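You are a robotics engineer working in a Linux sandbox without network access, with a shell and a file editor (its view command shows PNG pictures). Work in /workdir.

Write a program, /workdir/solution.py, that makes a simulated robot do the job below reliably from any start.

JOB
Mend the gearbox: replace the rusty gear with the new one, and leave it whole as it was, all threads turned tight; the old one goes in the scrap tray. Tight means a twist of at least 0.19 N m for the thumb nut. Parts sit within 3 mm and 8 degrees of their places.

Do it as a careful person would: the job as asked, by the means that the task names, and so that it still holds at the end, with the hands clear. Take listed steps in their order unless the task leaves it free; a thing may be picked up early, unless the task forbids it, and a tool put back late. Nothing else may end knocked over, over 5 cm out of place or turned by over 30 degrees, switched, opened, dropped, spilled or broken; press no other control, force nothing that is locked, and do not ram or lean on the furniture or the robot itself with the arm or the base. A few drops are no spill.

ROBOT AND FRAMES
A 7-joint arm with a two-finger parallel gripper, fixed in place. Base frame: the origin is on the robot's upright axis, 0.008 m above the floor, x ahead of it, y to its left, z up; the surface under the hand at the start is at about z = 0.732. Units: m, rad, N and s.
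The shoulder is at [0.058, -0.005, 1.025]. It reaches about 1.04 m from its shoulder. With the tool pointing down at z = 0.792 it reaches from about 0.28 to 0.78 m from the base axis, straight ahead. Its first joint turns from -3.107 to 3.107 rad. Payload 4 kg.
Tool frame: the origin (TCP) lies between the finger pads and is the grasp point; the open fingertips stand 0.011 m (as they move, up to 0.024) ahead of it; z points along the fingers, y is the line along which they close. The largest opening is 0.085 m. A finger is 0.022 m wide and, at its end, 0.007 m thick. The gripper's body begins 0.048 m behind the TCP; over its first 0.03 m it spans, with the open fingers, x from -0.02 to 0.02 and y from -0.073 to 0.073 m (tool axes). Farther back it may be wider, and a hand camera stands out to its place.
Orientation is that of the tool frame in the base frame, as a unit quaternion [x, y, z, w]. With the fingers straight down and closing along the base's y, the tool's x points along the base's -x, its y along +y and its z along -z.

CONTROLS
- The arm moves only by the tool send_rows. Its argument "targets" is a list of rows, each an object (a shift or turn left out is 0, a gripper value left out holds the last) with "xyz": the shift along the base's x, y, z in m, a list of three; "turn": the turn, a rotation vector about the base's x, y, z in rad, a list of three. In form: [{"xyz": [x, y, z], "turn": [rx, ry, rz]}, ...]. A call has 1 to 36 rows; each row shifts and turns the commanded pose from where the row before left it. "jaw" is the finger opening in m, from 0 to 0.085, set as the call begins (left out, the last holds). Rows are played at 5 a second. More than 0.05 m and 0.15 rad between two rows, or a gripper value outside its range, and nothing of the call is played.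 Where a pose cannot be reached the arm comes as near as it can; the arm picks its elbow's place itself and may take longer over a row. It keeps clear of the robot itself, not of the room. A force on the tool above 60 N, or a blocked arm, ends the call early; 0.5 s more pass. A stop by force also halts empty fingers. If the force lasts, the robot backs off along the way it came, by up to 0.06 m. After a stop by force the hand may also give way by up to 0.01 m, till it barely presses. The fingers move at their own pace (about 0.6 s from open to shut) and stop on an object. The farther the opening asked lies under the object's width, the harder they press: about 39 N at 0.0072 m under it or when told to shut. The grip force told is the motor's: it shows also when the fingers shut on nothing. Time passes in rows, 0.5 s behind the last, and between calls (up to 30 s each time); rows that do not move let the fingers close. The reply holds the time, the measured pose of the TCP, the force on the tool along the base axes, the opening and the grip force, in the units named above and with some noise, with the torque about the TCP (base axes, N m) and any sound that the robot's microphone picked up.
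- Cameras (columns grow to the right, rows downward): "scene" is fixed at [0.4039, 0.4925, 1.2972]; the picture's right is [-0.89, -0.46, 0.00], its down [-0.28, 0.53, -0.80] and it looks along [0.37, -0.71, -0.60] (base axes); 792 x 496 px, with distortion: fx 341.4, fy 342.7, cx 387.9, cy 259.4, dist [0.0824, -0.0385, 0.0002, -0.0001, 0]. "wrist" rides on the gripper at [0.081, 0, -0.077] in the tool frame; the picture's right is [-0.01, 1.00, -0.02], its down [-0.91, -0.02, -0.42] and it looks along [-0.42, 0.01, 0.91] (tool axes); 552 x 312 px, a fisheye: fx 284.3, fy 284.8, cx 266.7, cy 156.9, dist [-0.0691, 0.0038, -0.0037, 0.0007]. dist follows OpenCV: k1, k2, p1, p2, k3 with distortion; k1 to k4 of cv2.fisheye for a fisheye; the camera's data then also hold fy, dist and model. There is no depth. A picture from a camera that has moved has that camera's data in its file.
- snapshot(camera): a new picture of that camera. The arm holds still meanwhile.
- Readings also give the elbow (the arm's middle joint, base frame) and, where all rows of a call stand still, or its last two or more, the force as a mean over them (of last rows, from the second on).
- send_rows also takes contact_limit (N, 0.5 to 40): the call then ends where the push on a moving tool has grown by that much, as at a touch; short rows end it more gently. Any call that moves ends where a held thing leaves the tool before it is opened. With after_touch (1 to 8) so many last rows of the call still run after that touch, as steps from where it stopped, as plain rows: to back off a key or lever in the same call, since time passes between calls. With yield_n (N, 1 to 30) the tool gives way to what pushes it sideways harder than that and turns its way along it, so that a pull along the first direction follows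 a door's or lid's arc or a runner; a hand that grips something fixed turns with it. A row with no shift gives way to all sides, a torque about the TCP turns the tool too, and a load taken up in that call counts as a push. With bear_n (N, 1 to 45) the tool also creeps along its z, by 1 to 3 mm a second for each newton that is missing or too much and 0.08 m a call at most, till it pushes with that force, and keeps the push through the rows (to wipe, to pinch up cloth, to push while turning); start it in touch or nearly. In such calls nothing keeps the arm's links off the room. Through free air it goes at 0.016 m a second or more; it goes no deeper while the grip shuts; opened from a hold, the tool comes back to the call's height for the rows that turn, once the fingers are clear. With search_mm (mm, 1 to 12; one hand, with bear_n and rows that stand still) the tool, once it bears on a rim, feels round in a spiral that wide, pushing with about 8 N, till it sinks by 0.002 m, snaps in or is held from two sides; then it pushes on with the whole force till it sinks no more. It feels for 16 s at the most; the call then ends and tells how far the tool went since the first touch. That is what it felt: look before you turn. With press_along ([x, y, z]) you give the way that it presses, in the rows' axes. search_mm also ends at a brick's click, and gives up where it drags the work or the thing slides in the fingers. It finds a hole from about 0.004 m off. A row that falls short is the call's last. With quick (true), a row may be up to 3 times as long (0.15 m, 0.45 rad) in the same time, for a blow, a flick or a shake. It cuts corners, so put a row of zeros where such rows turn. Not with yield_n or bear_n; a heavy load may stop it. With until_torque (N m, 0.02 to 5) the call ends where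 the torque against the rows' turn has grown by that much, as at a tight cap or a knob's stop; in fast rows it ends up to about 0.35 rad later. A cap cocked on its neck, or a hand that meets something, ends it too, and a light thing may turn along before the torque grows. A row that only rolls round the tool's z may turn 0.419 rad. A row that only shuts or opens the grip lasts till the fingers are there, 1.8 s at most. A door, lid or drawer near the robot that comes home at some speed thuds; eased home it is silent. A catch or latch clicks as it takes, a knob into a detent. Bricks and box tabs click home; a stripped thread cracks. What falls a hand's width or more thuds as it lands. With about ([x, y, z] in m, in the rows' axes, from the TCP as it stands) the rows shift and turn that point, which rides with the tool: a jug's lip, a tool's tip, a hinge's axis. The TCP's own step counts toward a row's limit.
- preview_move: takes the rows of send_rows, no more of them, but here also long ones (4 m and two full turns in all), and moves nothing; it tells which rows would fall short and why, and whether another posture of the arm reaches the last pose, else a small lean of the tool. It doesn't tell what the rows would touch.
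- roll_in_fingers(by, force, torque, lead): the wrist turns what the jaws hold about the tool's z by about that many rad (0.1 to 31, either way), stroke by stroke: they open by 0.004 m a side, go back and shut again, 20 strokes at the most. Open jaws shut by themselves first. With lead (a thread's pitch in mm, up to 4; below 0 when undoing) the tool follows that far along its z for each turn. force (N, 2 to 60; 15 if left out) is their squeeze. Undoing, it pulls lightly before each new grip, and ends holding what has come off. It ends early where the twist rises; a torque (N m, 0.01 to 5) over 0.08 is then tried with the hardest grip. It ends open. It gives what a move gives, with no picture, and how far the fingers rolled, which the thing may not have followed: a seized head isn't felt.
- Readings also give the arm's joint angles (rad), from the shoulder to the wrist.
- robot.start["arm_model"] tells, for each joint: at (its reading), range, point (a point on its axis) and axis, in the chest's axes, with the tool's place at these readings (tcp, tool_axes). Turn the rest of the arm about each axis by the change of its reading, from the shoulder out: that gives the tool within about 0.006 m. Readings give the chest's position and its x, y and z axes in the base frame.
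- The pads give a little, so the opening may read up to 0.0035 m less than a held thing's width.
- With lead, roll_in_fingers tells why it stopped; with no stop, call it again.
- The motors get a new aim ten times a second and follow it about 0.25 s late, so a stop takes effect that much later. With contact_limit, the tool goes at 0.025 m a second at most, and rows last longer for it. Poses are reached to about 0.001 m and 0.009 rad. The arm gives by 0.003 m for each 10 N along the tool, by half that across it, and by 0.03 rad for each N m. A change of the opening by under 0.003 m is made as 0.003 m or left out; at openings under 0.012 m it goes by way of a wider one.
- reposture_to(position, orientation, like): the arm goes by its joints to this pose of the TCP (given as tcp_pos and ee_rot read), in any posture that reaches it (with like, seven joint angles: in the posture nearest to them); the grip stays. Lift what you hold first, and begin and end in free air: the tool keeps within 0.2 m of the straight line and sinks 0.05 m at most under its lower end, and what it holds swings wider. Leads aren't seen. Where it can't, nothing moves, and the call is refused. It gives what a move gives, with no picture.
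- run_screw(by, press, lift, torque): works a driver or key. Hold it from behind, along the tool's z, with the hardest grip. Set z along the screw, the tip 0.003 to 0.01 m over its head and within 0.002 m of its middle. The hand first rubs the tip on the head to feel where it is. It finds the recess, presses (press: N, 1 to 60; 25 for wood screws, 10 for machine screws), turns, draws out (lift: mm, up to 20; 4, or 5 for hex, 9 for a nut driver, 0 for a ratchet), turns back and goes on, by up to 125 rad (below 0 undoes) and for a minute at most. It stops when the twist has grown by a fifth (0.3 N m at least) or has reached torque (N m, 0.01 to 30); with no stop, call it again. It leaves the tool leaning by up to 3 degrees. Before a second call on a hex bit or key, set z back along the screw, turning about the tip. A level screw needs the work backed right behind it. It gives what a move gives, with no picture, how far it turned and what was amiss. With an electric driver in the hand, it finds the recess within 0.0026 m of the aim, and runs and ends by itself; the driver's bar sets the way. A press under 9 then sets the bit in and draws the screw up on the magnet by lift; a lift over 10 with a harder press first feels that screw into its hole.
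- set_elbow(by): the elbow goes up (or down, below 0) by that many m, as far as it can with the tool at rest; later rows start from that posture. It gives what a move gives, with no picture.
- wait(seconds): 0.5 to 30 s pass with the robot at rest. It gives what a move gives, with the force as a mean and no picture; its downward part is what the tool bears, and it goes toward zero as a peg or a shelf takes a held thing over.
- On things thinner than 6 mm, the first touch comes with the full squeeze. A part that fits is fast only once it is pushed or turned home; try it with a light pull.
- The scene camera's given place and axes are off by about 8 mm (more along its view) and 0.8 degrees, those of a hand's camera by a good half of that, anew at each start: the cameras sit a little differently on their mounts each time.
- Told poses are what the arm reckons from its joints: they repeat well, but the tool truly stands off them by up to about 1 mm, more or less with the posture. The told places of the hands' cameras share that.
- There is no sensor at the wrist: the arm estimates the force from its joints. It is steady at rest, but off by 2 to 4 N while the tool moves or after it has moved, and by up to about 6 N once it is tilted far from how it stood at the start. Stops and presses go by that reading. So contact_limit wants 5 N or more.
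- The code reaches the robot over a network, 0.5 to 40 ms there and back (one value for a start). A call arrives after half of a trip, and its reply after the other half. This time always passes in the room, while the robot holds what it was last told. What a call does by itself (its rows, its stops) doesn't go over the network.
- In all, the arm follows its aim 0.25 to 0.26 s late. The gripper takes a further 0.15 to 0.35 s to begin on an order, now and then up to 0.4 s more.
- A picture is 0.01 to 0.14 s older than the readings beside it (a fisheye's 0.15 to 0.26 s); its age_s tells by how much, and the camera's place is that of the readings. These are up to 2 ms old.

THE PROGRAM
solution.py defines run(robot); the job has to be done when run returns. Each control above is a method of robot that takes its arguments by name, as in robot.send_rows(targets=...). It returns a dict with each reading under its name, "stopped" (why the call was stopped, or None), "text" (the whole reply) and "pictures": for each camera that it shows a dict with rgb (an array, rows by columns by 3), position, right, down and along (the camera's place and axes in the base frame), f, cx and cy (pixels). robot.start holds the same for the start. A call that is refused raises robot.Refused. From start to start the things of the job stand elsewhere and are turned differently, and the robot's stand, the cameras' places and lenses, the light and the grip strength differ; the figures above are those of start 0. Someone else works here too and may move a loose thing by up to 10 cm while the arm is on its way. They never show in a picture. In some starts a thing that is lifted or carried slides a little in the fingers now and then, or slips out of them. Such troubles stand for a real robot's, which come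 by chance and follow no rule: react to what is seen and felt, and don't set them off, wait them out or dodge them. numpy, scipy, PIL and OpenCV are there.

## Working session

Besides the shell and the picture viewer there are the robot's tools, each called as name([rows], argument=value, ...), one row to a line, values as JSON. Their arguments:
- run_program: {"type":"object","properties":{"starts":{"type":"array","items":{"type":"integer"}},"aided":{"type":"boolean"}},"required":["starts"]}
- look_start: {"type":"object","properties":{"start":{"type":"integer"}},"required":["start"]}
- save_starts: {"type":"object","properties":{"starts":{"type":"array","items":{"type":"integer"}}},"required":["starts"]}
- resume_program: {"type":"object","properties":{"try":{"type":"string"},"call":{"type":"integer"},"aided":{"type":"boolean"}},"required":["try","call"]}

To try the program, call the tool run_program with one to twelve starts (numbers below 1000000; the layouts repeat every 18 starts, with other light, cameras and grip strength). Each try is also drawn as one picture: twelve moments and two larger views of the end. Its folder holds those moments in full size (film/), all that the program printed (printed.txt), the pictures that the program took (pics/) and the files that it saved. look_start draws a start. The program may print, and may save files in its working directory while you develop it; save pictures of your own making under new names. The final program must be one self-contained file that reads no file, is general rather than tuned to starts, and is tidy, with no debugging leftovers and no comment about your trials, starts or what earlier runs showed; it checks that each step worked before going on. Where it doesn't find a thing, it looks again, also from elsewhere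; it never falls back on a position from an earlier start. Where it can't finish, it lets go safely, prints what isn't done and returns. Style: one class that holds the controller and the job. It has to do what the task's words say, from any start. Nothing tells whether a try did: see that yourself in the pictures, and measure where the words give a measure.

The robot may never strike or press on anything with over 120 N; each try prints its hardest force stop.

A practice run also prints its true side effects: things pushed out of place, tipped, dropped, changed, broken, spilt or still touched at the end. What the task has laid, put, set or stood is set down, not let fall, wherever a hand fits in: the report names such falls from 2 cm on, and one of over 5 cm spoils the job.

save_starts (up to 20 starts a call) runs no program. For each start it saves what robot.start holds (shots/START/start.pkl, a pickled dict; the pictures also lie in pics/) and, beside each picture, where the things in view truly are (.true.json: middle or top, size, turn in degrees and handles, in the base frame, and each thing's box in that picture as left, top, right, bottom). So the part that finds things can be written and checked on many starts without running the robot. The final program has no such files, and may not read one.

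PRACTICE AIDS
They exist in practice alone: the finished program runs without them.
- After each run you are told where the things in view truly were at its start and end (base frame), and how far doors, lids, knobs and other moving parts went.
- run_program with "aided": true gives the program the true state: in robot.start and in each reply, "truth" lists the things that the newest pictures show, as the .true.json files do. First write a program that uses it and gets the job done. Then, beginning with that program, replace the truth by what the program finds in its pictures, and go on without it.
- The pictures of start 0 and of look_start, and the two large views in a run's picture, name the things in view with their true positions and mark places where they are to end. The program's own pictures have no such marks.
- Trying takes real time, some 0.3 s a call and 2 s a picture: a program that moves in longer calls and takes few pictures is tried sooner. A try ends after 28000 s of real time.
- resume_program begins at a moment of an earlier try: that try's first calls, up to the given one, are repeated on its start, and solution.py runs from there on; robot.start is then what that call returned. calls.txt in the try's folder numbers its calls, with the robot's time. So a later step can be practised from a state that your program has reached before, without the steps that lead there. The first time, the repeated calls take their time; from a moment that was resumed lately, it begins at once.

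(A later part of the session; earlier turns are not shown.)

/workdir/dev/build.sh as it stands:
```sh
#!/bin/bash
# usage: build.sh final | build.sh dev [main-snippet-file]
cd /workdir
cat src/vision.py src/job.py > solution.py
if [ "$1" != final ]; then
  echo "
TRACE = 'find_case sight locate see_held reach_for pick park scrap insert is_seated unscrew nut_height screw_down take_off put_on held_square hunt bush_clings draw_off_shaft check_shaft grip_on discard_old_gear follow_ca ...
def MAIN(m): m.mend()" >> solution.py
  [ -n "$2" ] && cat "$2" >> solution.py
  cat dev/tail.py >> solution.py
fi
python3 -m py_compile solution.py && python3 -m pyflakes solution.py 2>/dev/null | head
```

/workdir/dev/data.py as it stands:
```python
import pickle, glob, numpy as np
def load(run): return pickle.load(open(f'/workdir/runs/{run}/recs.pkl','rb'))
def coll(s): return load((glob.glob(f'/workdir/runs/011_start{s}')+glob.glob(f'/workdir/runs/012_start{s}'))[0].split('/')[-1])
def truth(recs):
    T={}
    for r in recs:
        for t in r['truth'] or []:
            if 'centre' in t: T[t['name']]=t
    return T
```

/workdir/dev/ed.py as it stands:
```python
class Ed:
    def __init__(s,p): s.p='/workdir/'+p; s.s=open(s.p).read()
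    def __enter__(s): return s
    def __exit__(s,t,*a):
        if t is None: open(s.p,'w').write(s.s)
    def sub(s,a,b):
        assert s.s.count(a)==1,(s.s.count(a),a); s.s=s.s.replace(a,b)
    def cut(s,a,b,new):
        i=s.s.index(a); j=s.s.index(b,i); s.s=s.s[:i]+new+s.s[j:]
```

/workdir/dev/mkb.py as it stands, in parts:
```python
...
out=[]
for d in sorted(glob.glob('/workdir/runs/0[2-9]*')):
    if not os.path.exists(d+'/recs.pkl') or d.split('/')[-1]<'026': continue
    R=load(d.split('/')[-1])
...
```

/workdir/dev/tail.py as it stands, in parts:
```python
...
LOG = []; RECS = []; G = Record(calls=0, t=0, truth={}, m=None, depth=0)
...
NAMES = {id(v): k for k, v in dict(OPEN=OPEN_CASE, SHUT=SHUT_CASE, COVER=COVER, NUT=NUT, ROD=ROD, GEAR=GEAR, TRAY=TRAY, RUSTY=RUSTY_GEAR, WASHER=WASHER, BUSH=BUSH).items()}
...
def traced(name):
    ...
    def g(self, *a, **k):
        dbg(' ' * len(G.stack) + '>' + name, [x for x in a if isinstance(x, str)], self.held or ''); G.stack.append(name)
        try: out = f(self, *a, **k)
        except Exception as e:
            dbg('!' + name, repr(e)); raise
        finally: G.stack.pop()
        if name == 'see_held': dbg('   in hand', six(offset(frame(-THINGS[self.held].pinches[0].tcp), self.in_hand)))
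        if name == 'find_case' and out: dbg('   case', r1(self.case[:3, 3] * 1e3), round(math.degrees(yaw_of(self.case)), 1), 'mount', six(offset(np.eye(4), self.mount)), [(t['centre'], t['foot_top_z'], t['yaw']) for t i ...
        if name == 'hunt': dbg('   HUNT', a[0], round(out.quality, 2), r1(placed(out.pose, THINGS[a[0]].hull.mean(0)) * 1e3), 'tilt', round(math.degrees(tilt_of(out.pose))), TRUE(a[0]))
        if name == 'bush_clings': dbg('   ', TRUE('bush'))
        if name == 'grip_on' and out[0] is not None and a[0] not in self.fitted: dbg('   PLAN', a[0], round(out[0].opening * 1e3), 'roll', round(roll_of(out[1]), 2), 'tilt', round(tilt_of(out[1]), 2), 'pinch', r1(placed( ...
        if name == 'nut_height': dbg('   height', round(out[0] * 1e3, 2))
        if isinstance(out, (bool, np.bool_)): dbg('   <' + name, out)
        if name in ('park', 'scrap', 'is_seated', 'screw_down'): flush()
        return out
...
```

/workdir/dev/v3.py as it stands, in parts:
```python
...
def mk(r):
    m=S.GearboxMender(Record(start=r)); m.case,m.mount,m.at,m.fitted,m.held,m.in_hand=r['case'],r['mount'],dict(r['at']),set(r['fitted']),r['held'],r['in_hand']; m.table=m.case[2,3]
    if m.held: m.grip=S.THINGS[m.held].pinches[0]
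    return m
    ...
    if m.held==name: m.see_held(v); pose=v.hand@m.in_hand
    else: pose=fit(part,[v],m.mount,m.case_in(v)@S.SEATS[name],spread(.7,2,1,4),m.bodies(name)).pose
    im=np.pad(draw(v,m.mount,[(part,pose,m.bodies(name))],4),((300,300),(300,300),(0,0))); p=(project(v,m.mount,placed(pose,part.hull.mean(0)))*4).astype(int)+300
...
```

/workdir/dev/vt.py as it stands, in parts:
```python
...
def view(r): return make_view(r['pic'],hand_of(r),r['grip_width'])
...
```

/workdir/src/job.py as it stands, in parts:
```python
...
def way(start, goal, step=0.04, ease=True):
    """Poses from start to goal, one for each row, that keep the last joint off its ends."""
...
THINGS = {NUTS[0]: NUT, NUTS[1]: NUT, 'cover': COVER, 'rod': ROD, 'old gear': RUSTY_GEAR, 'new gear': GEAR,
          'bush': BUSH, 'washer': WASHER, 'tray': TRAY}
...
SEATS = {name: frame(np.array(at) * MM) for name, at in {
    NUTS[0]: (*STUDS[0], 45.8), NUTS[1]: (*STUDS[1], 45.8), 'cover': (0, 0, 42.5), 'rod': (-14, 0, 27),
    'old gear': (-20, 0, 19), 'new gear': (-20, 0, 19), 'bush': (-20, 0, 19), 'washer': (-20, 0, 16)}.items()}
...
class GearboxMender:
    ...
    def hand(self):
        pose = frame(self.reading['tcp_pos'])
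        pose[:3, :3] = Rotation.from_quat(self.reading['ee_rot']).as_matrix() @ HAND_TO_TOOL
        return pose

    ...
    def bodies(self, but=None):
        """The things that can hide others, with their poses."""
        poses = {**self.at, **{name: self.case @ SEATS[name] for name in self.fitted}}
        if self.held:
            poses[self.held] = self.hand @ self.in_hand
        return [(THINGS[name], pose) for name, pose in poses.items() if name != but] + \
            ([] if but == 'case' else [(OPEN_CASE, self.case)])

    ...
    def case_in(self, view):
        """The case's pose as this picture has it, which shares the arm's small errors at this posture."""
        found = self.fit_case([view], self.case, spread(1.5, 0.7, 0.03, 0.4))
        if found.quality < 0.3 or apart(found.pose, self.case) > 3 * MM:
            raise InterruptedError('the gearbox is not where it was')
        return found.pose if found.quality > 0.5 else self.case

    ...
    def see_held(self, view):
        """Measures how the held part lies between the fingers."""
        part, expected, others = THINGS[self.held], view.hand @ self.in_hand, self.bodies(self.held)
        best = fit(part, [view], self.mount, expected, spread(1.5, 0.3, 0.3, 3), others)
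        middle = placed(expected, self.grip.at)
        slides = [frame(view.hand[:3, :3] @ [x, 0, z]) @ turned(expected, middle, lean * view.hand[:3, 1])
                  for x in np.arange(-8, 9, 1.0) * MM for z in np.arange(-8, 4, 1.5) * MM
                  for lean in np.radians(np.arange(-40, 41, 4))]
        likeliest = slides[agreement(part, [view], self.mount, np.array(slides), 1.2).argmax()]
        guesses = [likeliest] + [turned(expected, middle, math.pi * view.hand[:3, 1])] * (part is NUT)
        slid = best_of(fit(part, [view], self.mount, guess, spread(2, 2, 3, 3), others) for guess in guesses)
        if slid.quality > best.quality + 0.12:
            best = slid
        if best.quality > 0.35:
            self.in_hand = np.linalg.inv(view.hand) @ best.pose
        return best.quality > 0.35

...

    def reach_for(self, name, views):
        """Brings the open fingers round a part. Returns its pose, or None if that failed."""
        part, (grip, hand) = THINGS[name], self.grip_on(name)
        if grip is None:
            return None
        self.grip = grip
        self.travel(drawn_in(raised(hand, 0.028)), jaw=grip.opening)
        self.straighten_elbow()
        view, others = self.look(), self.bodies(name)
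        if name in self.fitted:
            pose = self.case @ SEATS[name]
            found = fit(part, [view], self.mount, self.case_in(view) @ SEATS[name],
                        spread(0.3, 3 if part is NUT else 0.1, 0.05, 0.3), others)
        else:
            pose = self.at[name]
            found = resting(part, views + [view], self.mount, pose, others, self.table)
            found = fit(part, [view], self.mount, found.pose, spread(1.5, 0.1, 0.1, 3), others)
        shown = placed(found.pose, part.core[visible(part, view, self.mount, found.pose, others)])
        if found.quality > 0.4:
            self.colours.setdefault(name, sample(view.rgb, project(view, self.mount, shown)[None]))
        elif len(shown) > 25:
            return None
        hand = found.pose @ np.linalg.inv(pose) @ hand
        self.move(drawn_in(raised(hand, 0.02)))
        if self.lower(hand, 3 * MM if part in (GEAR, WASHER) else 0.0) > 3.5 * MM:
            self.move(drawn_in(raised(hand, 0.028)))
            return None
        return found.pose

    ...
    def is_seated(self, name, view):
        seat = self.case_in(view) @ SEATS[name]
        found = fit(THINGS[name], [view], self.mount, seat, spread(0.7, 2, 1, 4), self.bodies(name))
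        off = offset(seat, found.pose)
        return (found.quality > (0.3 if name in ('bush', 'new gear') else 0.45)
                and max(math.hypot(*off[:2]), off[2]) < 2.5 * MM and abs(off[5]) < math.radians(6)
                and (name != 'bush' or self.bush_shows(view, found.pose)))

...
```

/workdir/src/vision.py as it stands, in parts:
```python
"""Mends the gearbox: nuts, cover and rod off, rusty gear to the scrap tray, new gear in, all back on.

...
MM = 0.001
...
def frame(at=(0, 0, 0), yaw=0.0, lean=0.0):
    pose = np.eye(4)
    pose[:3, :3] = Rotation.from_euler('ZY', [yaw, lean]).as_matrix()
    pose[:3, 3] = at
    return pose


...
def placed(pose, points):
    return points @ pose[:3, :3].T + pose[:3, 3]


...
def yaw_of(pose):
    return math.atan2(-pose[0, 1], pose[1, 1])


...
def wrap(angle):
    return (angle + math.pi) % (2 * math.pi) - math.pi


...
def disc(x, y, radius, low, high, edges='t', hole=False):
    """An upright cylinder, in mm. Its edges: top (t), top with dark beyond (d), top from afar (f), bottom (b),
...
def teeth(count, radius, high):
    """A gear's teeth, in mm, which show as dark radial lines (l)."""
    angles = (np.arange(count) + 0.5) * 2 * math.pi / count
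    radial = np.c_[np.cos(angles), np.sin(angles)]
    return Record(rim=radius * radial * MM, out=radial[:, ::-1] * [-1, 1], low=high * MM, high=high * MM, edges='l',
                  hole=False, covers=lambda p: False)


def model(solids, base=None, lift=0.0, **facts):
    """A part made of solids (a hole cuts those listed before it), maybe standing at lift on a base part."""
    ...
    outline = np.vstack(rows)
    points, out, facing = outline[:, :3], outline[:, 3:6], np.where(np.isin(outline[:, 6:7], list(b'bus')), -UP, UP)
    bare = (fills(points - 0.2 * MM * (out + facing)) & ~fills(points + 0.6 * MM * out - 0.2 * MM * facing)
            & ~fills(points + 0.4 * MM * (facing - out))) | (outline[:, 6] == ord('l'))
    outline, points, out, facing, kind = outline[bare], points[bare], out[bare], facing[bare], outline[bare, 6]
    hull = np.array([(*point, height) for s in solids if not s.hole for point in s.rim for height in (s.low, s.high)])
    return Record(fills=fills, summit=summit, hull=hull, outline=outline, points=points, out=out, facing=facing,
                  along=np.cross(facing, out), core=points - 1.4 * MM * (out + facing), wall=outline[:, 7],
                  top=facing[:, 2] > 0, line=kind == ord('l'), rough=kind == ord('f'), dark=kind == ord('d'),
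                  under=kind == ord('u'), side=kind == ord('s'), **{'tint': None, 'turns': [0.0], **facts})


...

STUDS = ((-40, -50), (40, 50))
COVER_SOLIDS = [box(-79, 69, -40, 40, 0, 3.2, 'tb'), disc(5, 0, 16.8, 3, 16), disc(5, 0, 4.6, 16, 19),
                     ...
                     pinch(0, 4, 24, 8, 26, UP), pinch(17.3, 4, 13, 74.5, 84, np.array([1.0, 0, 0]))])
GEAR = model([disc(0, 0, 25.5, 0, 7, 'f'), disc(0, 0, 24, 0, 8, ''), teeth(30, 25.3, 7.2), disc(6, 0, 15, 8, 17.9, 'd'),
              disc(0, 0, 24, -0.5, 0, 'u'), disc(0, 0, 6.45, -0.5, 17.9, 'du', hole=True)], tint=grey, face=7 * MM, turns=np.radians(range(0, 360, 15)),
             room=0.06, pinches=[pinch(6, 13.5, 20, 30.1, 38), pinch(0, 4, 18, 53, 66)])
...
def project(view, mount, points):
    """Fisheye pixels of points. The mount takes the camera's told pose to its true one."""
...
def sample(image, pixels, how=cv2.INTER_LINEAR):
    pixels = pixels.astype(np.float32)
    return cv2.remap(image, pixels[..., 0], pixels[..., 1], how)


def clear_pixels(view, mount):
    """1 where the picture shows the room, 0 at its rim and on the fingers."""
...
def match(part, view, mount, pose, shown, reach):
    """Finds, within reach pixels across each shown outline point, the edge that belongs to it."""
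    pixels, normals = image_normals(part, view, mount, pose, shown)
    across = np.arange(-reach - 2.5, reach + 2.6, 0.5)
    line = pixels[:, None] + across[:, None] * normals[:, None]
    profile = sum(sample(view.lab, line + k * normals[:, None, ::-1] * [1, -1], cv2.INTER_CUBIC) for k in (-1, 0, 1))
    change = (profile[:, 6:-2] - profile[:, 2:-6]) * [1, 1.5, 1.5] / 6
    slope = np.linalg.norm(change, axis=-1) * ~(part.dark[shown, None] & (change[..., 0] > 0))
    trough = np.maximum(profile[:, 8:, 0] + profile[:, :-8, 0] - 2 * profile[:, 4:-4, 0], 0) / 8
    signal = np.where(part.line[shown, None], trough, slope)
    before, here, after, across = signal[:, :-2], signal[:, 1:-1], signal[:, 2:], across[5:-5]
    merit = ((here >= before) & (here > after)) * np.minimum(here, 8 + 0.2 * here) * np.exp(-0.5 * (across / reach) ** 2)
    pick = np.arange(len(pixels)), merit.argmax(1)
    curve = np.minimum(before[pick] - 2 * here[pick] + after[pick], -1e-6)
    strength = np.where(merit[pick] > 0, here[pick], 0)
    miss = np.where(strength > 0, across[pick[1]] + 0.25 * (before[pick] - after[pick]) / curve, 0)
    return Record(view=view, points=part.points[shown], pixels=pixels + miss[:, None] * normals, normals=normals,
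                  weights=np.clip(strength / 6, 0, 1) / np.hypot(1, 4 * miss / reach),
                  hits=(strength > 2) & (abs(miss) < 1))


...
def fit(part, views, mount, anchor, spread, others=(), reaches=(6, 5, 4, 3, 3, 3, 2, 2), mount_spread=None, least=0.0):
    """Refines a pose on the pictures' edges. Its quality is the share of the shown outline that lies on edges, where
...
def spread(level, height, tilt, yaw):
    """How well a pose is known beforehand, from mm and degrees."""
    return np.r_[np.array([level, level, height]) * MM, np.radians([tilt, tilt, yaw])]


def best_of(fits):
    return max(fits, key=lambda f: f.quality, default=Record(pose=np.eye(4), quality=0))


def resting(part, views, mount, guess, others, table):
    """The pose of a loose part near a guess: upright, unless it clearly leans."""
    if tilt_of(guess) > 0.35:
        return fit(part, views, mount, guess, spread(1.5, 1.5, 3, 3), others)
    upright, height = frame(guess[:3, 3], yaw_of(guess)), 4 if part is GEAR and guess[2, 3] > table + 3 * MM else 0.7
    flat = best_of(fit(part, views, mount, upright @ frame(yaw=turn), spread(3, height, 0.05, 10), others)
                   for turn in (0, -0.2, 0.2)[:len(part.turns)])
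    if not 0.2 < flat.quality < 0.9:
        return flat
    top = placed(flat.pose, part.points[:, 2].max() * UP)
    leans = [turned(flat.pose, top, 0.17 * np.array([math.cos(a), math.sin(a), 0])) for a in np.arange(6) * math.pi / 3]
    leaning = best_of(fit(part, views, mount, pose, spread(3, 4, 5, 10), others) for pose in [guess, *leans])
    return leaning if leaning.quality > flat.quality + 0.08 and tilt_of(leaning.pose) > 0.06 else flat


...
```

```bash
cd /workdir/dev; cat > ty.py <<'E'
from vt import *
import glob
for d in sorted(glob.glob('/workdir/runs/%s_*'%sys.argv[1])):
    R=load(d.split('/')[-1]); out=[]; last=None
    for r in R:
        T={t['name']:t for t in r['truth'] or [] if 'centre' in t}
        if 'gear case' not in T or r['case'] is None: continue
        c=T['gear case']['yaw']; f=lambda n:int((T[n]['yaw']-c+180)%360-180) if n in T and np.hypot(*(np.array(T[n]['centre'])-T['gear case']['centre'])[:2])<.065 else None
        now=f('drive pinion'),f('gear'),f('rusty gear')
        if now[0] is not None and (last is None or abs(now[0]-last[0])>1 or now[1] is not None and abs(now[1]-(99 if last[1] is None else last[1]))>1): out.append(f"{r['call']}{r['tag'][:5]} p{now[0]} g{now[1]} r{now[2]}".replace(' gNone','').replace(' rNone','')); last=now
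    print(d[-2:],'; '.join(out[1:]))
E
python3 ty.py 033; cd ..; grep -B2 -A1 "'bear_n': 4" runs/033_start4[36]/log.txt | cut -c14-330
```

```text
41 205inser p0 g-1; 212put_o p6 g-3
42 163inser p0 g-1; 170put_o p2 g-1
43 172inser p0 g4; 174inser p0 g1; 183put_o p-12 g7
44 178inser p0 g3; 185put_o p-6 g5; 204put_o p-17 g6
45 157inser p0 g-15; 209inser p0 g-2; 220put_o p-6 g4
46 159inser p0 g2; 170put_o p11 g7
47 173inser p0 g2; 180put_o p-2 g2; 287nut_h p-3 g0
48 176inser p0 g-1
49 180inser p0 g0; 189put_o p4 g-1
50 170inser p0 g1; 179put_o p-4 g4
51 172inser p0 g2; 181put_o p2 g3
52 172inser p0 g-1; 174inser p0 g1
t43/log.txt-[177 487]    send 3 {'bear_n': 8, 'search_mm': 3} p [609.2, -33.5, 811.3] aimerr [-1.1, -0.1, -5.9] f [-1.1, -0.3, -2.2] tz 0.01 w 0.03 j3,7 -0.396 1.347 the tool went since the first touch: [-0.0018, 0.0006, -0.0056] stopped in row 3: it sank and bears again, or is held from two sides; the commanded pos
t43/log.txt-[178 489]    send 9 {'contact_limit': 6} p [609.7, -33.4, 802.3] aimerr [0.5, 0.1, 7.2] f [-1.6, 1.6, -0.8] tz 0.05 w 0.03 j3,7 -0.391 1.342 stopped in row 8: TOUCH
t43/log.txt:[179 493]    send 20 {'bear_n': 4} p [610.3, -33.1, 797.0] aimerr [0.5, 0.4, -5.3] f [-3.7, 0.8, 5.0] tz 0.08 w 0.03 j3,7 -0.408 1.41 
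t43/log.txt-[180 495]    send 3 {'contact_limit': 6} p [610.2, -33.1, 797.0] aimerr [-0.1, 0.0, 1.9] f [-2.2, -0.3, 0.1] tz 0.06 w 0.03 j3,7 -0.408 1.41 stopped in row 3: TOUCH

t46/log.txt-[164 453]    send 3 {'bear_n': 8, 'search_mm': 3} p [553.6, 110.4, 798.1] aimerr [-0.4, -1.8, -7.7] f [1.4, 0.1, 2.9] tz -0.11 w 0.0299 j3,7 -0.271 1.127 the tool went since the first touch: [-0.0012, -0.0009, -0.0073] stopped in row 3: it sank and bears again, or is held from two sides; the commanded po
t46/log.txt-[165 454]    send 6 {'contact_limit': 6} p [553.6, 110.4, 798.0] aimerr [0.0, 0.0, 8.1] f [1.3, 0.2, 2.3] tz -0.1 w 0.0299 j3,7 -0.271 1.127 stopped in row 4: TOUCH
t46/log.txt:[166 458]    send 20 {'bear_n': 4} p [554.1, 110.6, 793.3] aimerr [0.1, 0.2, -4.7] f [1.8, 0.8, 1.5] tz 0.03 w 0.0299 j3,7 -0.293 1.194 
t46/log.txt-[167 460]    send 3 {'contact_limit': 6} p [554.0, 110.7, 790.3] aimerr [-0.1, 0.1, 0.4] f [0.7, 0.9, 0.6] tz -0.02 w 0.0299 j3,7 -0.291 1.19 
```

```bash
cd /workdir/dev; cat > mkg.py <<'E'
import glob,os
from v3 import *
out=[]
for d in sorted(glob.glob('/workdir/runs/0[2-9]*')):
    if not os.path.exists(d+'/recs.pkl') or d.split('/')[-1]<'026': continue
    R=load(d.split('/')[-1])
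    for i,r in enumerate(R):
        T={t['name']:t for t in r['truth'] or [] if 'centre' in t}
        if 'gear' not in T or T['gear']['tilt']>3 or r['case'] is None or 'at' not in r: continue
        near=np.linalg.norm(np.array(T['gear']['centre'])-r['tcp_pos'])<.065
        kind='held' if r['held']=='new gear' else 'seat' if 'new gear' in r['fitted'] and 'rod' not in r['fitted'] and not r['held'] and near else 'reach' if r['tag']=='reach_for' and near and 'new gear' in r['at'] else None
        if kind: out.append((d.split('/')[-1][1:].replace('_start','/')+f":{r['call']}",kind,r,T['gear']))
pickle.dump(out,open('gear.pkl','wb')); print(len(out))
E
python3 mkg.py; cat > tg.py <<'E'
from v3 import *
G=pickle.load(open('gear.pkl','rb')); D=[]
for k,kind,r,t in G:
    m=mk(r); v=view(r); n='new gear'; o=m.bodies(n)
    if kind=='held': m.see_held(v); p=v.hand@m.in_hand
    elif kind=='seat': p=S.fit(S.GEAR,[v],m.mount,m.case_in(v)@S.SEATS[n],spread(.7,2,1,4),o).pose
    else: p=S.fit(S.GEAR,[v],m.mount,S.resting(S.GEAR,[v],m.mount,m.at[n],o,m.table).pose,spread(1.5,.1,.1,3),o).pose
    D.append((k,kind,v.lab[...,0].copy(),clear_pixels(v,m.mount),Record(eye=v.eye,dist=v.dist,focal=v.focal,centre=v.centre),m.mount,p,math.degrees(wrap(math.radians(t['yaw'])-yaw_of(p)))))
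pickle.dump(D,open('gear2.pkl','wb'))
for kind in('reach','held','seat'): print(kind,sorted(round(d[-1]) for d in D if d[1]==kind))
E
python3 tg.py; cat > tg2.py <<'E'
from vt import *
D=pickle.load(open('gear2.pkl','rb'))
a=np.radians(np.arange(360))
for rad in (25.3,26,26.7):
  for z in (5,7):
    out={}
    for k,kind,L,cl,v,mount,p,e in D:
        px=project(v,mount,placed(p,np.c_[rad*np.cos(a),rad*np.sin(a),z+0*a]*MM))[None]
        l=np.log(sample(L,px)[0]+10); w=sample(cl,px)[0]; d=(np.roll(l,6)+np.roll(l,-6)-2*l)*w*np.roll(w,6)*np.roll(w,-6)
        c=-(d*np.exp(30j*a)).sum(); out.setdefault(kind,[]).append(((np.degrees(np.angle(c))/30-e+6)%12-6,abs(c)/abs(d).sum()))
    print(rad,z,*[f'{k} mean {np.mean(o,0)[0]:.1f} sd {np.std(o,0)[0]:.1f} max {abs(np.array(o)[:,0]).max():.1f} coh {np.min(o,0)[1]:.2f}/{np.median(o,0)[1]:.2f} |' for k,o in out.items()])
E
python3 tg2.py
```

```text
172
reach [-9, -6, -6, -6, -5, -5, -5, -5, -3, -3, -3, -3, -2, -1, -1, -1, -1, -1, -1, -1, -1, -1, -1, -1, -1, -1, 0, 0, 0, 0, 0, 0, 0, 1, 1, 1, 1, 1, 1, 2, 2, 2, 2, 2, 2, 3, 3, 3, 3, 5, 6, 6, 8, 10, 11]
held [-14, -12, -8, -6, -6, -5, -5, -4, -3, -2, -2, -2, -2, -2, -2, -2, -2, -2, -2, -2, -2, -2, -2, -2, -1, -1, -1, -1, -1, -1, -1, -1, -1, -1, -1, -1, -1, -1, -1, -1, 0, 0, 0, 0, 0, 0, 0, 0, 0, 0, 0, 0, 1, 1, 1, 1, 1, 1, 1, 1, 1, 1, 1, 1, 1, 1, 2, 2, 2, 2, 2, 2, 2, 2, 2, 2, 2, 2, 4, 5, 5, 6]
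seat [-7, -2, -2, -1, -1, -1, -1, -1, -1, -1, -1, -1, -1, -1, -1, -1, 0, 0, 0, 0, 0, 0, 0, 0, 0, 0, 0, 1, 1, 1, 1, 3, 4, 6, 7]
25.3 5 reach mean 0.1 sd 2.0 max 5.9 coh 0.05/0.46 | held mean -0.2 sd 1.3 max 4.9 coh 0.07/0.62 | seat mean 0.2 sd 1.0 max 5.1 coh 0.24/0.52 |
25.3 7 reach mean 0.3 sd 4.2 max 5.9 coh 0.03/0.31 | held mean 2.6 sd 3.8 max 6.0 coh 0.05/0.45 | seat mean 1.0 sd 2.0 max 5.6 coh 0.05/0.20 |
26 5 reach mean 0.1 sd 1.6 max 5.9 coh 0.07/0.65 | held mean 0.0 sd 0.8 max 4.8 coh 0.10/0.69 | seat mean 0.2 sd 0.5 max 1.6 coh 0.14/0.63 |
26 7 reach mean -0.1 sd 2.6 max 5.8 coh 0.02/0.34 | held mean 1.5 sd 3.0 max 5.9 coh 0.03/0.22 | seat mean 0.3 sd 1.1 max 5.9 coh 0.12/0.39 |
26.7 5 reach mean 0.2 sd 1.1 max 5.5 coh 0.07/0.70 | held mean 0.0 sd 0.7 max 4.6 coh 0.22/0.69 | seat mean 0.2 sd 0.5 max 1.3 coh 0.41/0.65 |
26.7 7 reach mean -0.3 sd 1.6 max 5.6 coh 0.07/0.48 | held mean 0.4 sd 1.9 max 6.0 coh 0.06/0.30 | seat mean -0.0 sd 1.0 max 4.3 coh 0.04/0.55 |
```

```bash
cd /workdir/dev; sed -i 's/(25.3,26,26.7)/(26.3,26.7,27.1)/; s/for z in (5,7)/for z in (3,4,5)/' tg2.py; python3 tg2.py; cat > tg3.py <<'E'
import os; os.environ['OMP_NUM_THREADS']=os.environ['OPENBLAS_NUM_THREADS']='1'
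from v3 import *
G=pickle.load(open('gear.pkl','rb'))
exec(os.environ.get('X',''),S.__dict__)
def one(g):
    k,kind,r,t=g; m=mk(r); v=view(r); n='new gear'; o=m.bodies(n); S.LOG.clear()
    if kind=='held': m.see_held(v); p=v.hand@m.in_hand
    elif kind=='seat': p=S.fit(S.GEAR,[v],m.mount,m.case_in(v)@S.SEATS[n],spread(.7,2,1,4),o).pose
    else: p=S.fit(S.GEAR,[v],m.mount,S.resting(S.GEAR,[v],m.mount,m.at[n],o,m.table).pose,spread(1.5,.1,.1,3),o).pose
    q=[float(l.split(' q ')[1].split()[0]) for l in S.LOG if 'fit GEAR' in l]
    return k,kind+('' if abs(yaw_of(np.linalg.inv(v.hand)@p))<.3 else '-x'),math.degrees(wrap(math.radians(t['yaw'])-yaw_of(p))),q[-1] if kind=='reach' else max(q)
if __name__=='__main__':
    import multiprocessing as mp
    D=mp.Pool(2).map(one,G)
    for kind in sorted({d[1] for d in D}):
        E=[d for d in D if d[1]==kind]; e=np.array([d[2] for d in E]); q=[d[3] for d in E]
        print(kind,len(E),'sd %.1f'%e.std(),'q',min(q),np.median(q).round(2),[(d[0],round(d[2])) for d in E if abs(d[2])>4])
E
python3 tg3.py
```

```text
26.3 3 reach mean 0.3 sd 1.2 max 5.9 coh 0.18/0.61 | held mean -0.1 sd 0.6 max 2.3 coh 0.36/0.62 | seat mean 0.0 sd 0.5 max 1.4 coh 0.18/0.39 |
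26.3 4 reach mean 0.2 sd 1.1 max 5.4 coh 0.25/0.69 | held mean -0.1 sd 0.8 max 5.8 coh 0.21/0.72 | seat mean 0.1 sd 0.5 max 1.2 coh 0.40/0.56 |
26.3 5 reach mean 0.2 sd 1.5 max 5.4 coh 0.06/0.68 | held mean 0.0 sd 0.7 max 4.8 coh 0.29/0.68 | seat mean 0.2 sd 0.5 max 1.2 coh 0.27/0.66 |
26.7 3 reach mean 0.3 sd 1.1 max 3.6 coh 0.01/0.56 | held mean -0.1 sd 0.6 max 2.8 coh 0.42/0.62 | seat mean 0.0 sd 0.6 max 2.1 coh 0.11/0.34 |
26.7 4 reach mean 0.3 sd 1.1 max 5.4 coh 0.30/0.69 | held mean -0.1 sd 0.6 max 2.8 coh 0.10/0.72 | seat mean 0.1 sd 0.5 max 1.6 coh 0.36/0.53 |
26.7 5 reach mean 0.2 sd 1.1 max 5.5 coh 0.07/0.70 | held mean 0.0 sd 0.7 max 4.6 coh 0.22/0.69 | seat mean 0.2 sd 0.5 max 1.3 coh 0.41/0.65 |
27.1 3 reach mean 0.3 sd 1.1 max 3.8 coh 0.22/0.52 | held mean -0.1 sd 0.7 max 3.3 coh 0.32/0.60 | seat mean 0.2 sd 1.1 max 3.3 coh 0.05/0.27 |
27.1 4 reach mean 0.3 sd 1.1 max 4.9 coh 0.09/0.65 | held mean -0.1 sd 0.6 max 2.2 coh 0.28/0.69 | seat mean 0.2 sd 0.5 max 1.7 coh 0.23/0.48 |
27.1 5 reach mean 0.3 sd 1.1 max 5.5 coh 0.18/0.70 | held mean -0.0 sd 0.7 max 4.2 coh 0.10/0.66 | seat mean 0.2 sd 0.5 max 1.3 coh 0.45/0.62 |
held 70 sd 3.1 q 0.5 0.64 [('27/20:175', -6), ('27/20:177', -8), ('33/44:178', 5), ('33/44:180', 5), ('33/45:157', -12), ('33/45:159', -14), ('33/50:151', 6)]
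held-x 12 sd 2.7 q 0.53 0.68 [('26/3:173', -6), ('31/38:280', -5), ('31/38:304', -5)]
reach 41 sd 3.8 q 0.51 0.66 [('26/3:181', -5), ('26/7:346', 6), ('27/22:141', -5), ('27/27:152', -5), ('31/38:321', 6), ('33/41:199', -9), ('33/43:166', -5), ('33/46:153', 8), ('33/47:148', -6), ('33/47:167', 5), ('33/51:166', 11)]
reach-x 14 sd 3.8 q 0.67 0.8 [('31/32:261', 10), ('31/38:274', -6), ('31/38:298', -6)]
seat 32 sd 2.4 q 0.45 0.66 [('27/20:182', -7), ('33/43:183', 4), ('33/44:185', 7), ('33/46:170', 6)]
seat-x 3 sd 0.8 q 0.59 0.66 []
```

```bash
cd /workdir/dev; cp ../src/vision.py vision_033.py; cp ../src/job.py job_033.py; cat > e3.py <<'E'
from ed import Ed
with Ed('src/vision.py') as e:
    e.sub('teeth(30, 25.3, 7.2)','teeth(30, 26.7, 4.5)')
    e.sub('''    line = pixels[:, None] + across[:, None] * normals[:, None]
''','''    stride = np.where(part.line[shown], 1.1 * MM * view.focal[0] / np.linalg.norm((view.eye - pose)[:3, 3]), 1)
    line = pixels[:, None] + across[:, None] * (stride[:, None] * normals)[:, None]
''')
    e.sub('''    return Record(view=view, points=part.points[shown], pixels=pixels + miss[:, None] * normals, normals=normals,
                  weights''','''    return Record(view=view, points=part.points[shown], pixels=pixels + (miss * stride)[:, None] * normals,
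                  normals=normals, weights''')
E
python3 e3.py; cd ..; dev/build.sh dev; cd dev; python3 tg3.py; echo noteeth; X='
_v=visible
def visible(part,*a): return _v(part,*a)&~part.line' python3 tg3.py
```

```text
held 70 sd 2.5 q 0.61 0.76 [('27/20:177', -12), ('33/45:157', -11), ('33/45:159', -12)]
held-x 12 sd 4.1 q 0.6 0.73 [('31/38:280', -11), ('31/38:304', -11)]
reach 41 sd 2.6 q 0.59 0.75 [('26/7:346', 11), ('33/41:199', -12)]
reach-x 14 sd 4.6 q 0.78 0.92 [('31/32:261', 12), ('31/38:298', -12)]
seat 33 sd 1.9 q 0.62 0.74 [('27/20:182', -11)]
seat-x 2 sd 0.1 q 0.72 0.76 []
noteeth
held 70 sd 3.1 q 0.55 0.71 [('27/20:175', -5), ('27/20:177', -7), ('27/22:149', -6), ('33/45:157', -14), ('33/45:159', -14), ('33/50:151', 8)]
held-x 12 sd 3.1 q 0.6 0.68 [('31/38:280', -6), ('31/38:304', -6)]
reach 41 sd 5.4 q 0.57 0.75 [('26/3:151', -4), ('26/3:181', -4), ('26/7:346', 7), ('26/7:362', -9), ('27/15:184', 8), ('27/22:141', -6), ('27/23:168', 5), ('27/28:160', 10), ('27/28:212', 5), ('31/35:215', -7), ('31/36:169', -8), ('33/41:176', -9), ('33/41:199', -10), ('33/44:171', 8), ('33/45:203', -10), ('33/46:153', 9), ('33/47:148', -7), ('33/47:167', 8), ('33/50:164', 6), ('33/51:166', 10)]
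reach-x 14 sd 4.0 q 0.69 0.88 [('27/20:147', 5), ('31/32:261', 9), ('31/38:249', 4), ('31/38:274', -5), ('31/38:298', -6)]
seat 32 sd 3.0 q 0.56 0.68 [('27/20:182', -7), ('33/43:183', 7), ('33/44:185', 5), ('33/46:170', 6), ('33/50:179', 4)]
seat-x 3 sd 0.2 q 0.63 0.72 []
```

```bash
cd /workdir/dev; sed -i "s/    else: pose=fit(part/    elif name not in m.fitted: pose=S.fit(part,[v],m.mount,S.resting(part,[v],m.mount,m.at[name],m.bodies(name),m.table).pose,spread(1.5,.1,.1,3),m.bodies(name)).pose\n    else: pose=fit(part/" v3.py; python3 v3.py "027/20:177:new gear" "027/20:182:new gear" "033/45:157:new gear" "031/38:280:new gear" "033/41:199:new gear" "026/7:346:new gear"
```

```text
(no output)
```

View /workdir/pics/a.png

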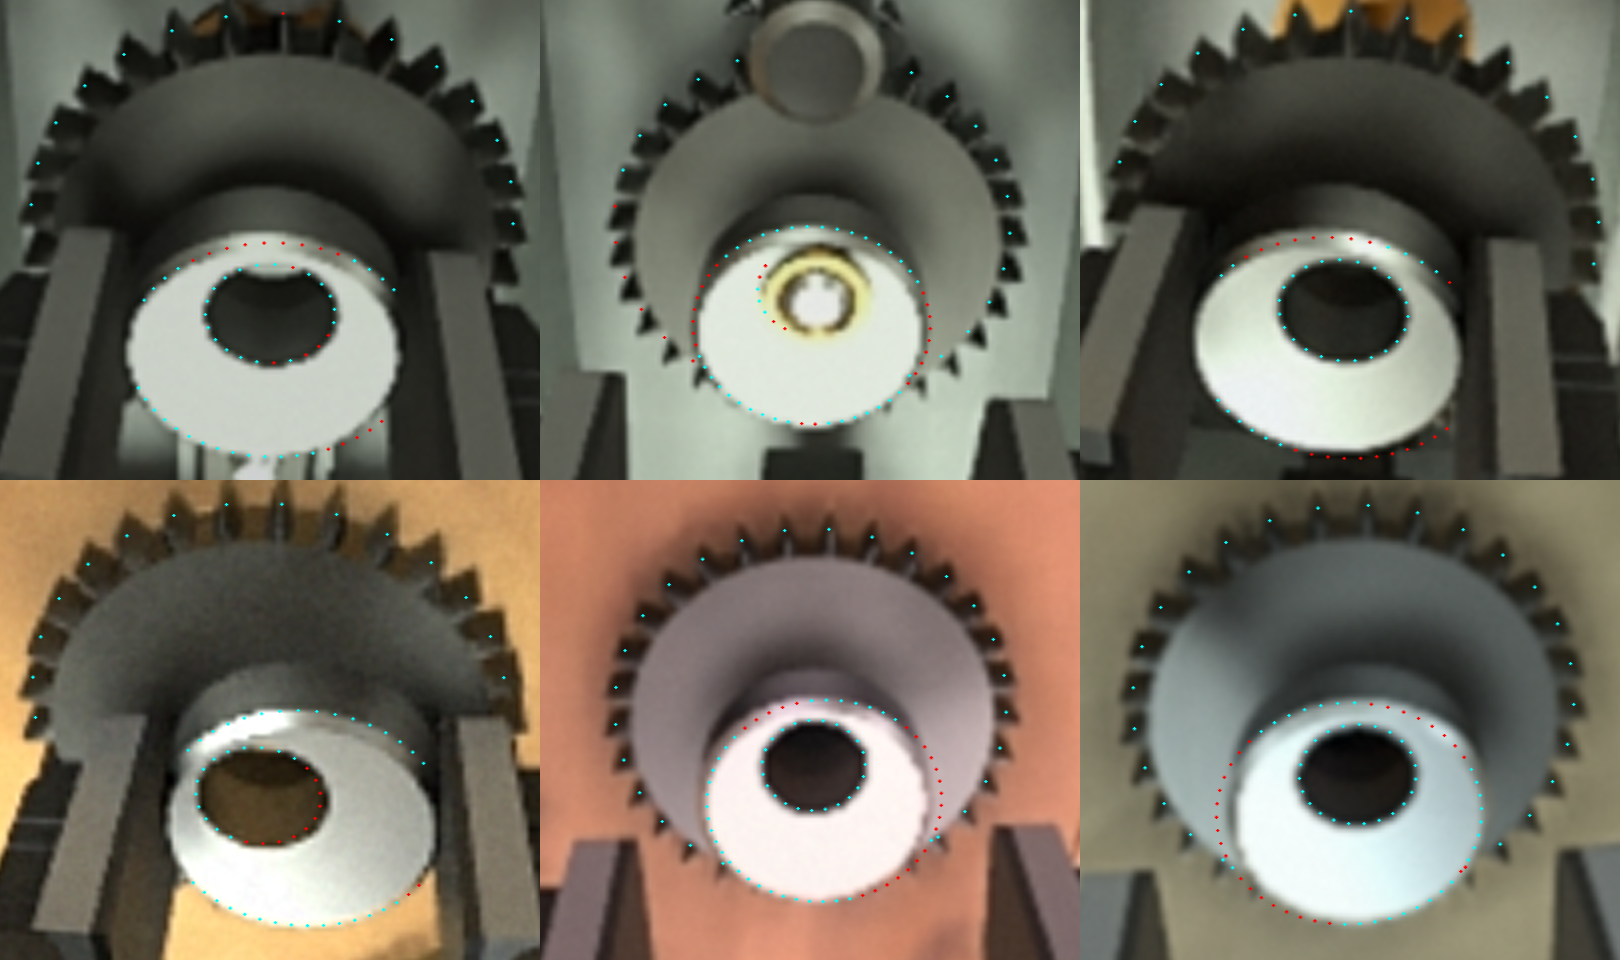

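```bash
cd /workdir/dev; cat > e4.py <<'E'
from ed import Ed
with Ed('src/vision.py') as e:
    e.sub('''def resting(part''','''def fit_turned(part, views, mount, guess, known_to, others):
    """The best fit from a guess; for the new gear, also from a tooth further round either way."""
    turns = (0, -TOOTH, TOOTH) if part is GEAR else (0,)
    return best_of(fit(part, views, mount, guess @ frame(yaw=turn), known_to, others) for turn in turns)


def resting(part''')
    e.sub('''    flat = best_of(fit(part, views, mount, upright @ frame(yaw=turn), spread(3, height, 0.05, 10), others)
                   for turn in (0, -0.2, 0.2)[:len(part.turns)])
''','''    flat = best_of(fit(part, views, mount, upright @ frame(yaw=turn), spread(3, height, 0.05, 10), others)
                   for turn in (0, -TOOTH, TOOTH)[:len(part.turns)])
''')
    e.sub('''STUDS = (''','''TOOTH = math.radians(12)
STUDS = (''')
with Ed('src/job.py') as e:
    e.sub('best = fit(part, [view], self.mount, expected, spread(1.5, 0.3, 0.3, 3), others)','best = fit_turned(part, [view], self.mount, expected, spread(1.5, 0.3, 0.3, 3), others)')
    e.sub('found = fit(part, [view], self.mount, found.pose, spread(1.5, 0.1, 0.1, 3), others)','found = fit_turned(part, [view], self.mount, found.pose, spread(1.5, 0.1, 0.1, 3), others)')
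    e.sub('found = fit(THINGS[name], [view], self.mount, seat, spread(0.7, 2, 1, 4), self.bodies(name))','found = fit_turned(THINGS[name], [view], self.mount, seat, spread(0.7, 2, 1, 4), self.bodies(name))')
E
python3 e4.py; sed -i 's/S\.fit(S/S.fit_turned(S/g' tg3.py; sed -i 's/pose=S.fit(/pose=S.fit_turned(/; s/pose=fit(/pose=S.fit_turned(/' v3.py; ../dev/build.sh dev; for p in "15,17.9" "14.7,17.4" "14.45,17.4" "14.2,17.6"; do r=${p%,*}; z=${p#*,}; echo $p; X="
GEAR = THINGS['new gear'] = model([disc(0, 0, 25.5, 0, 7, 'f'), disc(0, 0, 24, 0, 8, ''), teeth(30, 26.7, 4.5), disc(6, 0, $r, 8, $z, 'd'), disc(6,0,13.5,8,17.9,''),
              disc(0, 0, 24, -0.5, 0, 'u'), disc(0, 0, 6.45, -0.5, 17.9, 'du', hole=True)], tint=grey, face=7 * MM, turns=GEAR.turns, room=0.06, pinches=GEAR.pinches); NAMES[id(GEAR)]='GEAR'" python3 tg3.py; done
```

```text
15,17.9
held 70 sd 5.4 q 0.61 0.77 [('27/20:175', -12), ('27/20:177', -13), ('27/22:147', -11), ('27/22:149', -12), ('31/34:190', 13), ('31/34:196', -12), ('31/36:175', 12), ('31/36:177', -12), ('33/45:159', -12), ('33/47:154', 13), ('33/47:173', -12), ('33/47:175', -12), ('33/50:151', 13), ('33/52:172', 12)]
held-x 12 sd 9.4 q 0.66 0.74 [('26/3:173', -11), ('27/15:171', 12), ('27/20:153', 12), ('27/23:155', -12), ('31/38:255', 12), ('31/38:280', -11), ('31/38:304', -12), ('33/51:153', 11)]
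reach 40 sd 4.3 q 0.59 0.72 [('26/7:346', 11), ('27/23:168', -7), ('31/38:321', 12), ('33/41:176', -12), ('33/41:199', -12), ('33/47:167', 12)]
reach-x 15 sd 5.3 q 0.64 0.89 [('27/22:141', -11), ('31/32:261', 12), ('31/38:298', -12)]
seat 33 sd 6.0 q 0.66 0.76 [('27/20:182', -13), ('31/31:203', 13), ('31/34:203', 12), ('31/36:182', -12), ('31/38:338', -13), ('33/42:170', 12), ('33/44:185', 12), ('33/47:180', -12)]
seat-x 2 sd 0.1 q 0.72 0.76 []
14.7,17.4
held 69 sd 5.9 q 0.55 0.73 [('26/3:187', 12), ('26/3:208', 12), ('26/7:368', 11), ('26/7:370', 11), ('27/20:177', -12), ('27/23:174', -12), ('27/23:176', -12), ('31/34:188', -11), ('31/34:190', -10), ('31/35:221', 11), ('31/37:199', -12), ('31/37:205', -12), ('33/42:163', 11), ('33/43:172', -12), ('33/46:159', 12), ('33/47:154', -11), ('33/50:170', -11), ('33/52:174', 12)]
held-x 13 sd 5.4 q 0.68 0.73 [('27/15:171', 12), ('27/20:153', 12), ('33/50:151', -11)]
reach 41 sd 3.3 q 0.57 0.75 [('26/3:202', -12), ('26/7:346', 11), ('27/23:168', -6), ('31/36:169', 12)]
reach-x 14 sd 0.4 q 0.74 0.94 []
seat 32 sd 4.4 q 0.69 0.81 [('26/3:194', -12), ('27/15:199', -13), ('33/43:183', 13), ('33/44:185', 12)]
seat-x 3 sd 5.4 q 0.71 0.73 [('26/3:235', -12)]
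14.45,17.4
held 70 sd 7.4 q 0.54 0.7 [('26/3:187', 12), ('26/3:189', 9), ('26/3:208', -12), ('26/3:210', -12), ('27/15:190', -13), ('27/15:192', -13), ('27/19:147', 11), ('27/27:180', 13), ('27/28:166', -12), ('27/28:192', -12), ('27/28:194', 11), ('27/28:218', -12), ('27/28:220', -12), ('31/34:169', 12), ('31/34:190', -10), ('31/37:199', -12), ('31/37:205', -12), ('33/41:205', 12), ('33/43:153', 11), ('33/43:172', -12), ('33/45:157', -11), ('33/45:211', 11), ('33/46:159', 12), ('33/46:161', 12), ('33/47:154', -11), ('33/50:151', 13), ('33/50:170', 13), ('33/52:174', 12)]
held-x 12 sd 8.4 q 0.51 0.68 [('26/3:173', -11), ('27/15:171', 12), ('27/20:153', 12), ('27/26:149', -12), ('31/38:255', 12), ('33/44:157', 13), ('33/51:153', 11)]
reach 40 sd 5.5 q 0.53 0.74 [('26/3:181', -10), ('27/23:168', -6), ('27/26:162', 12), ('27/27:172', -12), ('27/28:139', 11), ('27/28:160', 11), ('27/28:186', -12), ('27/28:212', -12), ('31/31:188', 11), ('33/45:151', -11)]
reach-x 15 sd 4.8 q 0.74 0.94 [('27/22:141', -11), ('31/38:274', -12), ('31/38:298', -12)]
seat 33 sd 2.9 q 0.7 0.85 [('26/7:375', -12), ('27/22:154', -12)]
seat-x 2 sd 0.0 q 0.76 0.78 []
14.2,17.6
held 70 sd 5.8 q 0.48 0.76 [('26/3:208', -12), ('27/19:147', -12), ('27/26:168', 12), ('27/26:170', 12), ('27/28:192', -12), ('27/28:194', 11), ('27/28:218', -12), ('27/28:220', -12), ('31/34:169', 12), ('31/37:197', 12), ('31/37:199', -12), ('31/37:205', -12), ('33/47:154', -11), ('33/48:176', 13), ('33/50:170', 13), ('33/50:172', 13)]
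held-x 12 sd 9.4 q 0.46 0.69 [('26/3:173', -11), ('27/15:171', 12), ('27/20:153', 12), ('27/26:149', -12), ('31/38:255', 12), ('33/44:157', 13), ('33/49:161', -12), ('33/51:153', 11)]
reach 41 sd 1.8 q 0.49 0.79 [('33/49:174', -11)]
reach-x 14 sd 4.6 q 0.62 0.9 [('31/32:261', 12), ('31/38:298', -12)]
seat 32 sd 5.2 q 0.59 0.8 [('27/15:199', -13), ('27/28:199', -13), ('27/28:225', -13), ('31/34:203', 12), ('31/35:228', -12), ('31/36:182', -12)]
seat-x 3 sd 5.4 q 0.68 0.72 [('26/3:235', -12), ('31/38:378', -12)]
```

```bash
cd /workdir/dev; cat > e5.py <<'E'
from ed import Ed
with Ed('src/vision.py') as e:
    e.sub("dark=kind == ord('d'),","dark=np.isin(kind, list(b'dc')), chamfer=kind == ord('c'),")
    e.sub('''    return Record(view=view, points=part.points[shown]''','''    chamfer = part.chamfer[shown] & (strength > 2)
    if chamfer.sum() > 12:
        miss[chamfer] -= np.linalg.lstsq(np.c_[normals, np.ones(len(miss))][chamfer], miss[chamfer], rcond=0.2)[0][2]
    return Record(view=view, points=part.points[shown]''')
E
python3 e5.py; ../dev/build.sh dev; cat > tv.sh <<'E'
X="
GEAR = THINGS['new gear'] = model([disc(0, 0, 25.5, 0, 7, 'f'), disc(0, 0, 24, 0, 8, ''), teeth(30, 26.7, 4.5), disc(6, 0, $1, 8, $2, '$3'), disc(6,0,13.5,8,17.9,''),
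              disc(0, 0, 24, -0.5, 0, 'u'), disc(0, 0, ${5:-6.45}, -0.5, 17.9, 'du', hole=True)], tint=grey, face=7 * MM, turns=GEAR.turns, room=0.06, pinches=GEAR.pinches); NAMES[id(GEAR)]='GEAR'
if not $4: fit_turned=lambda *a: fit(*a)" python3 tg3.py | python3 -c "
import sys,re
print('$*',*[(lambda w:f'{w[0]} sd{w[3]} q{w[5]}/{w[6]} bad{l.count(chr(40))} |')(l.split()) for l in sys.stdin])"
E
for a in "15 17.9 c" "14.6 17.3 c" "14.6 17.3 d"; do for t in 0 1; do bash tv.sh $a $t; done; done
```

```text
15 17.9 c 0 held sd2.5 q0.66/0.77 bad3 | held-x sd4.7 q0.66/0.76 bad3 | reach sd2.4 q0.63/0.74 bad2 | reach-x sd3.2 q0.8/0.92 bad1 | seat sd1.8 q0.65/0.82 bad1 | seat-x sd0.3 q0.71/0.74 bad0 |
15 17.9 c 1 held sd4.1 q0.67/0.77 bad8 | held-x sd9.4 q0.7/0.77 bad8 | reach sd6.2 q0.52/0.74 bad11 | reach-x sd5.3 q0.66/0.92 bad3 | seat sd2.1 q0.69/0.83 bad1 | seat-x sd0.3 q0.71/0.74 bad0 |
14.6 17.3 c 0 held sd2.3 q0.57/0.81 bad3 | held-x sd0.3 q0.65/0.74 bad0 | reach sd0.4 q0.58/0.81 bad0 | reach-x sd3.2 q0.82/0.96 bad1 | seat sd1.4 q0.53/0.86 bad1 | seat-x sd0.0 q0.71/0.76 bad0 |
14.6 17.3 c 1 held sd2.8 q0.68/0.82 bad4 | held-x sd8.7 q0.71/0.76 bad7 | reach sd3.8 q0.57/0.78 bad5 | reach-x sd3.2 q0.75/0.95 bad1 | seat sd0.4 q0.74/0.87 bad0 | seat-x sd0.0 q0.71/0.76 bad0 |
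14.6 17.3 d 0 held sd2.4 q0.52/0.69 bad3 | held-x sd0.4 q0.58/0.7 bad0 | reach sd0.4 q0.48/0.77 bad0 | reach-x sd3.2 q0.81/0.94 bad1 | seat sd1.8 q0.58/0.83 bad1 | seat-x sd0.1 q0.69/0.73 bad0 |
14.6 17.3 d 1 held sd7.2 q0.57/0.7 bad26 | held-x sd7.2 q0.58/0.71 bad5 | reach sd4.6 q0.58/0.74 bad8 | reach-x sd3.2 q0.75/0.94 bad1 | seat sd2.2 q0.72/0.83 bad1 | seat-x sd0.1 q0.69/0.73 bad0 |
```

```bash
cd /workdir/dev; for a in "14.6 17.3 c 0 6.7" "14.6 17.3 c 1 6.7" "14.6 17.5 c 0 6.7" "14.6 17.5 c 1 6.7" "14.6 17.1 c 1 6.7"; do bash tv.sh $a; done
```

```text
14.6 17.3 c 0 6.7 held sd2.4 q0.63/0.84 bad3 | held-x sd0.3 q0.68/0.74 bad0 | reach sd0.4 q0.53/0.8 bad0 | reach-x sd3.2 q0.82/0.96 bad1 | seat sd0.4 q0.71/0.86 bad0 | seat-x sd0.0 q0.68/0.71 bad0 |
14.6 17.3 c 1 6.7 held sd2.8 q0.66/0.85 bad4 | held-x sd6.7 q0.69/0.76 bad4 | reach sd2.7 q0.62/0.79 bad3 | reach-x sd4.4 q0.71/0.95 bad2 | seat sd2.0 q0.73/0.86 bad1 | seat-x sd0.2 q0.68/0.71 bad0 |
14.6 17.5 c 0 6.7 held sd2.5 q0.62/0.8 bad3 | held-x sd2.9 q0.68/0.74 bad1 | reach sd1.2 q0.61/0.79 bad1 | reach-x sd3.2 q0.83/0.96 bad1 | seat sd0.4 q0.65/0.83 bad0 | seat-x sd0.1 q0.64/0.68 bad0 |
14.6 17.5 c 1 6.7 held sd5.0 q0.64/0.82 bad12 | held-x sd7.9 q0.68/0.77 bad6 | reach sd3.9 q0.62/0.76 bad6 | reach-x sd3.2 q0.7/0.96 bad1 | seat sd3.9 q0.69/0.83 bad4 | seat-x sd5.4 q0.72/0.72 bad1 |
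14.6 17.1 c 1 6.7 held sd1.4 q0.67/0.89 bad1 | held-x sd4.8 q0.68/0.76 bad2 | reach sd1.0 q0.6/0.8 bad1 | reach-x sd2.9 q0.71/0.95 bad1 | seat sd0.4 q0.74/0.86 bad0 | seat-x sd0.2 q0.72/0.73 bad0 |
```

```bash
cd /workdir/dev; for a in "14.6 17.1 c 0 6.7" "14.6 16.9 c 0 6.7" "14.6 16.9 c 1 6.7" "14.8 17.0 c 1 6.7" "14.6 16.7 c 1 6.7"; do bash tv.sh $a; done
```

```text
14.6 17.1 c 0 6.7 held sd2.3 q0.63/0.88 bad3 | held-x sd0.3 q0.67/0.74 bad0 | reach sd0.4 q0.54/0.85 bad0 | reach-x sd0.4 q0.82/0.96 bad0 | seat sd0.4 q0.73/0.85 bad0 | seat-x sd0.0 q0.72/0.73 bad0 |
14.6 16.9 c 0 6.7 held sd1.9 q0.65/0.91 bad2 | held-x sd0.3 q0.66/0.74 bad0 | reach sd0.4 q0.54/0.86 bad0 | reach-x sd0.4 q0.86/0.96 bad0 | seat sd0.5 q0.68/0.85 bad0 | seat-x sd0.0 q0.68/0.74 bad0 |
14.6 16.9 c 1 6.7 held sd1.4 q0.65/0.92 bad1 | held-x sd4.8 q0.66/0.76 bad2 | reach sd1.0 q0.63/0.8 bad1 | reach-x sd0.4 q0.77/0.95 bad0 | seat sd0.5 q0.76/0.86 bad0 | seat-x sd0.0 q0.68/0.74 bad0 |
14.8 17.0 c 1 6.7 held sd1.4 q0.67/0.92 bad1 | held-x sd5.2 q0.7/0.76 bad3 | reach sd1.0 q0.64/0.82 bad1 | reach-x sd3.0 q0.71/0.96 bad1 | seat sd0.6 q0.7/0.85 bad0 | seat-x sd0.0 q0.75/0.75 bad0 |
14.6 16.7 c 1 6.7 held sd1.4 q0.64/0.92 bad1 | held-x sd4.8 q0.66/0.74 bad2 | reach sd1.1 q0.62/0.81 bad1 | reach-x sd0.4 q0.77/0.96 bad0 | seat sd0.7 q0.77/0.86 bad0 | seat-x sd0.2 q0.74/0.76 bad0 |
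```

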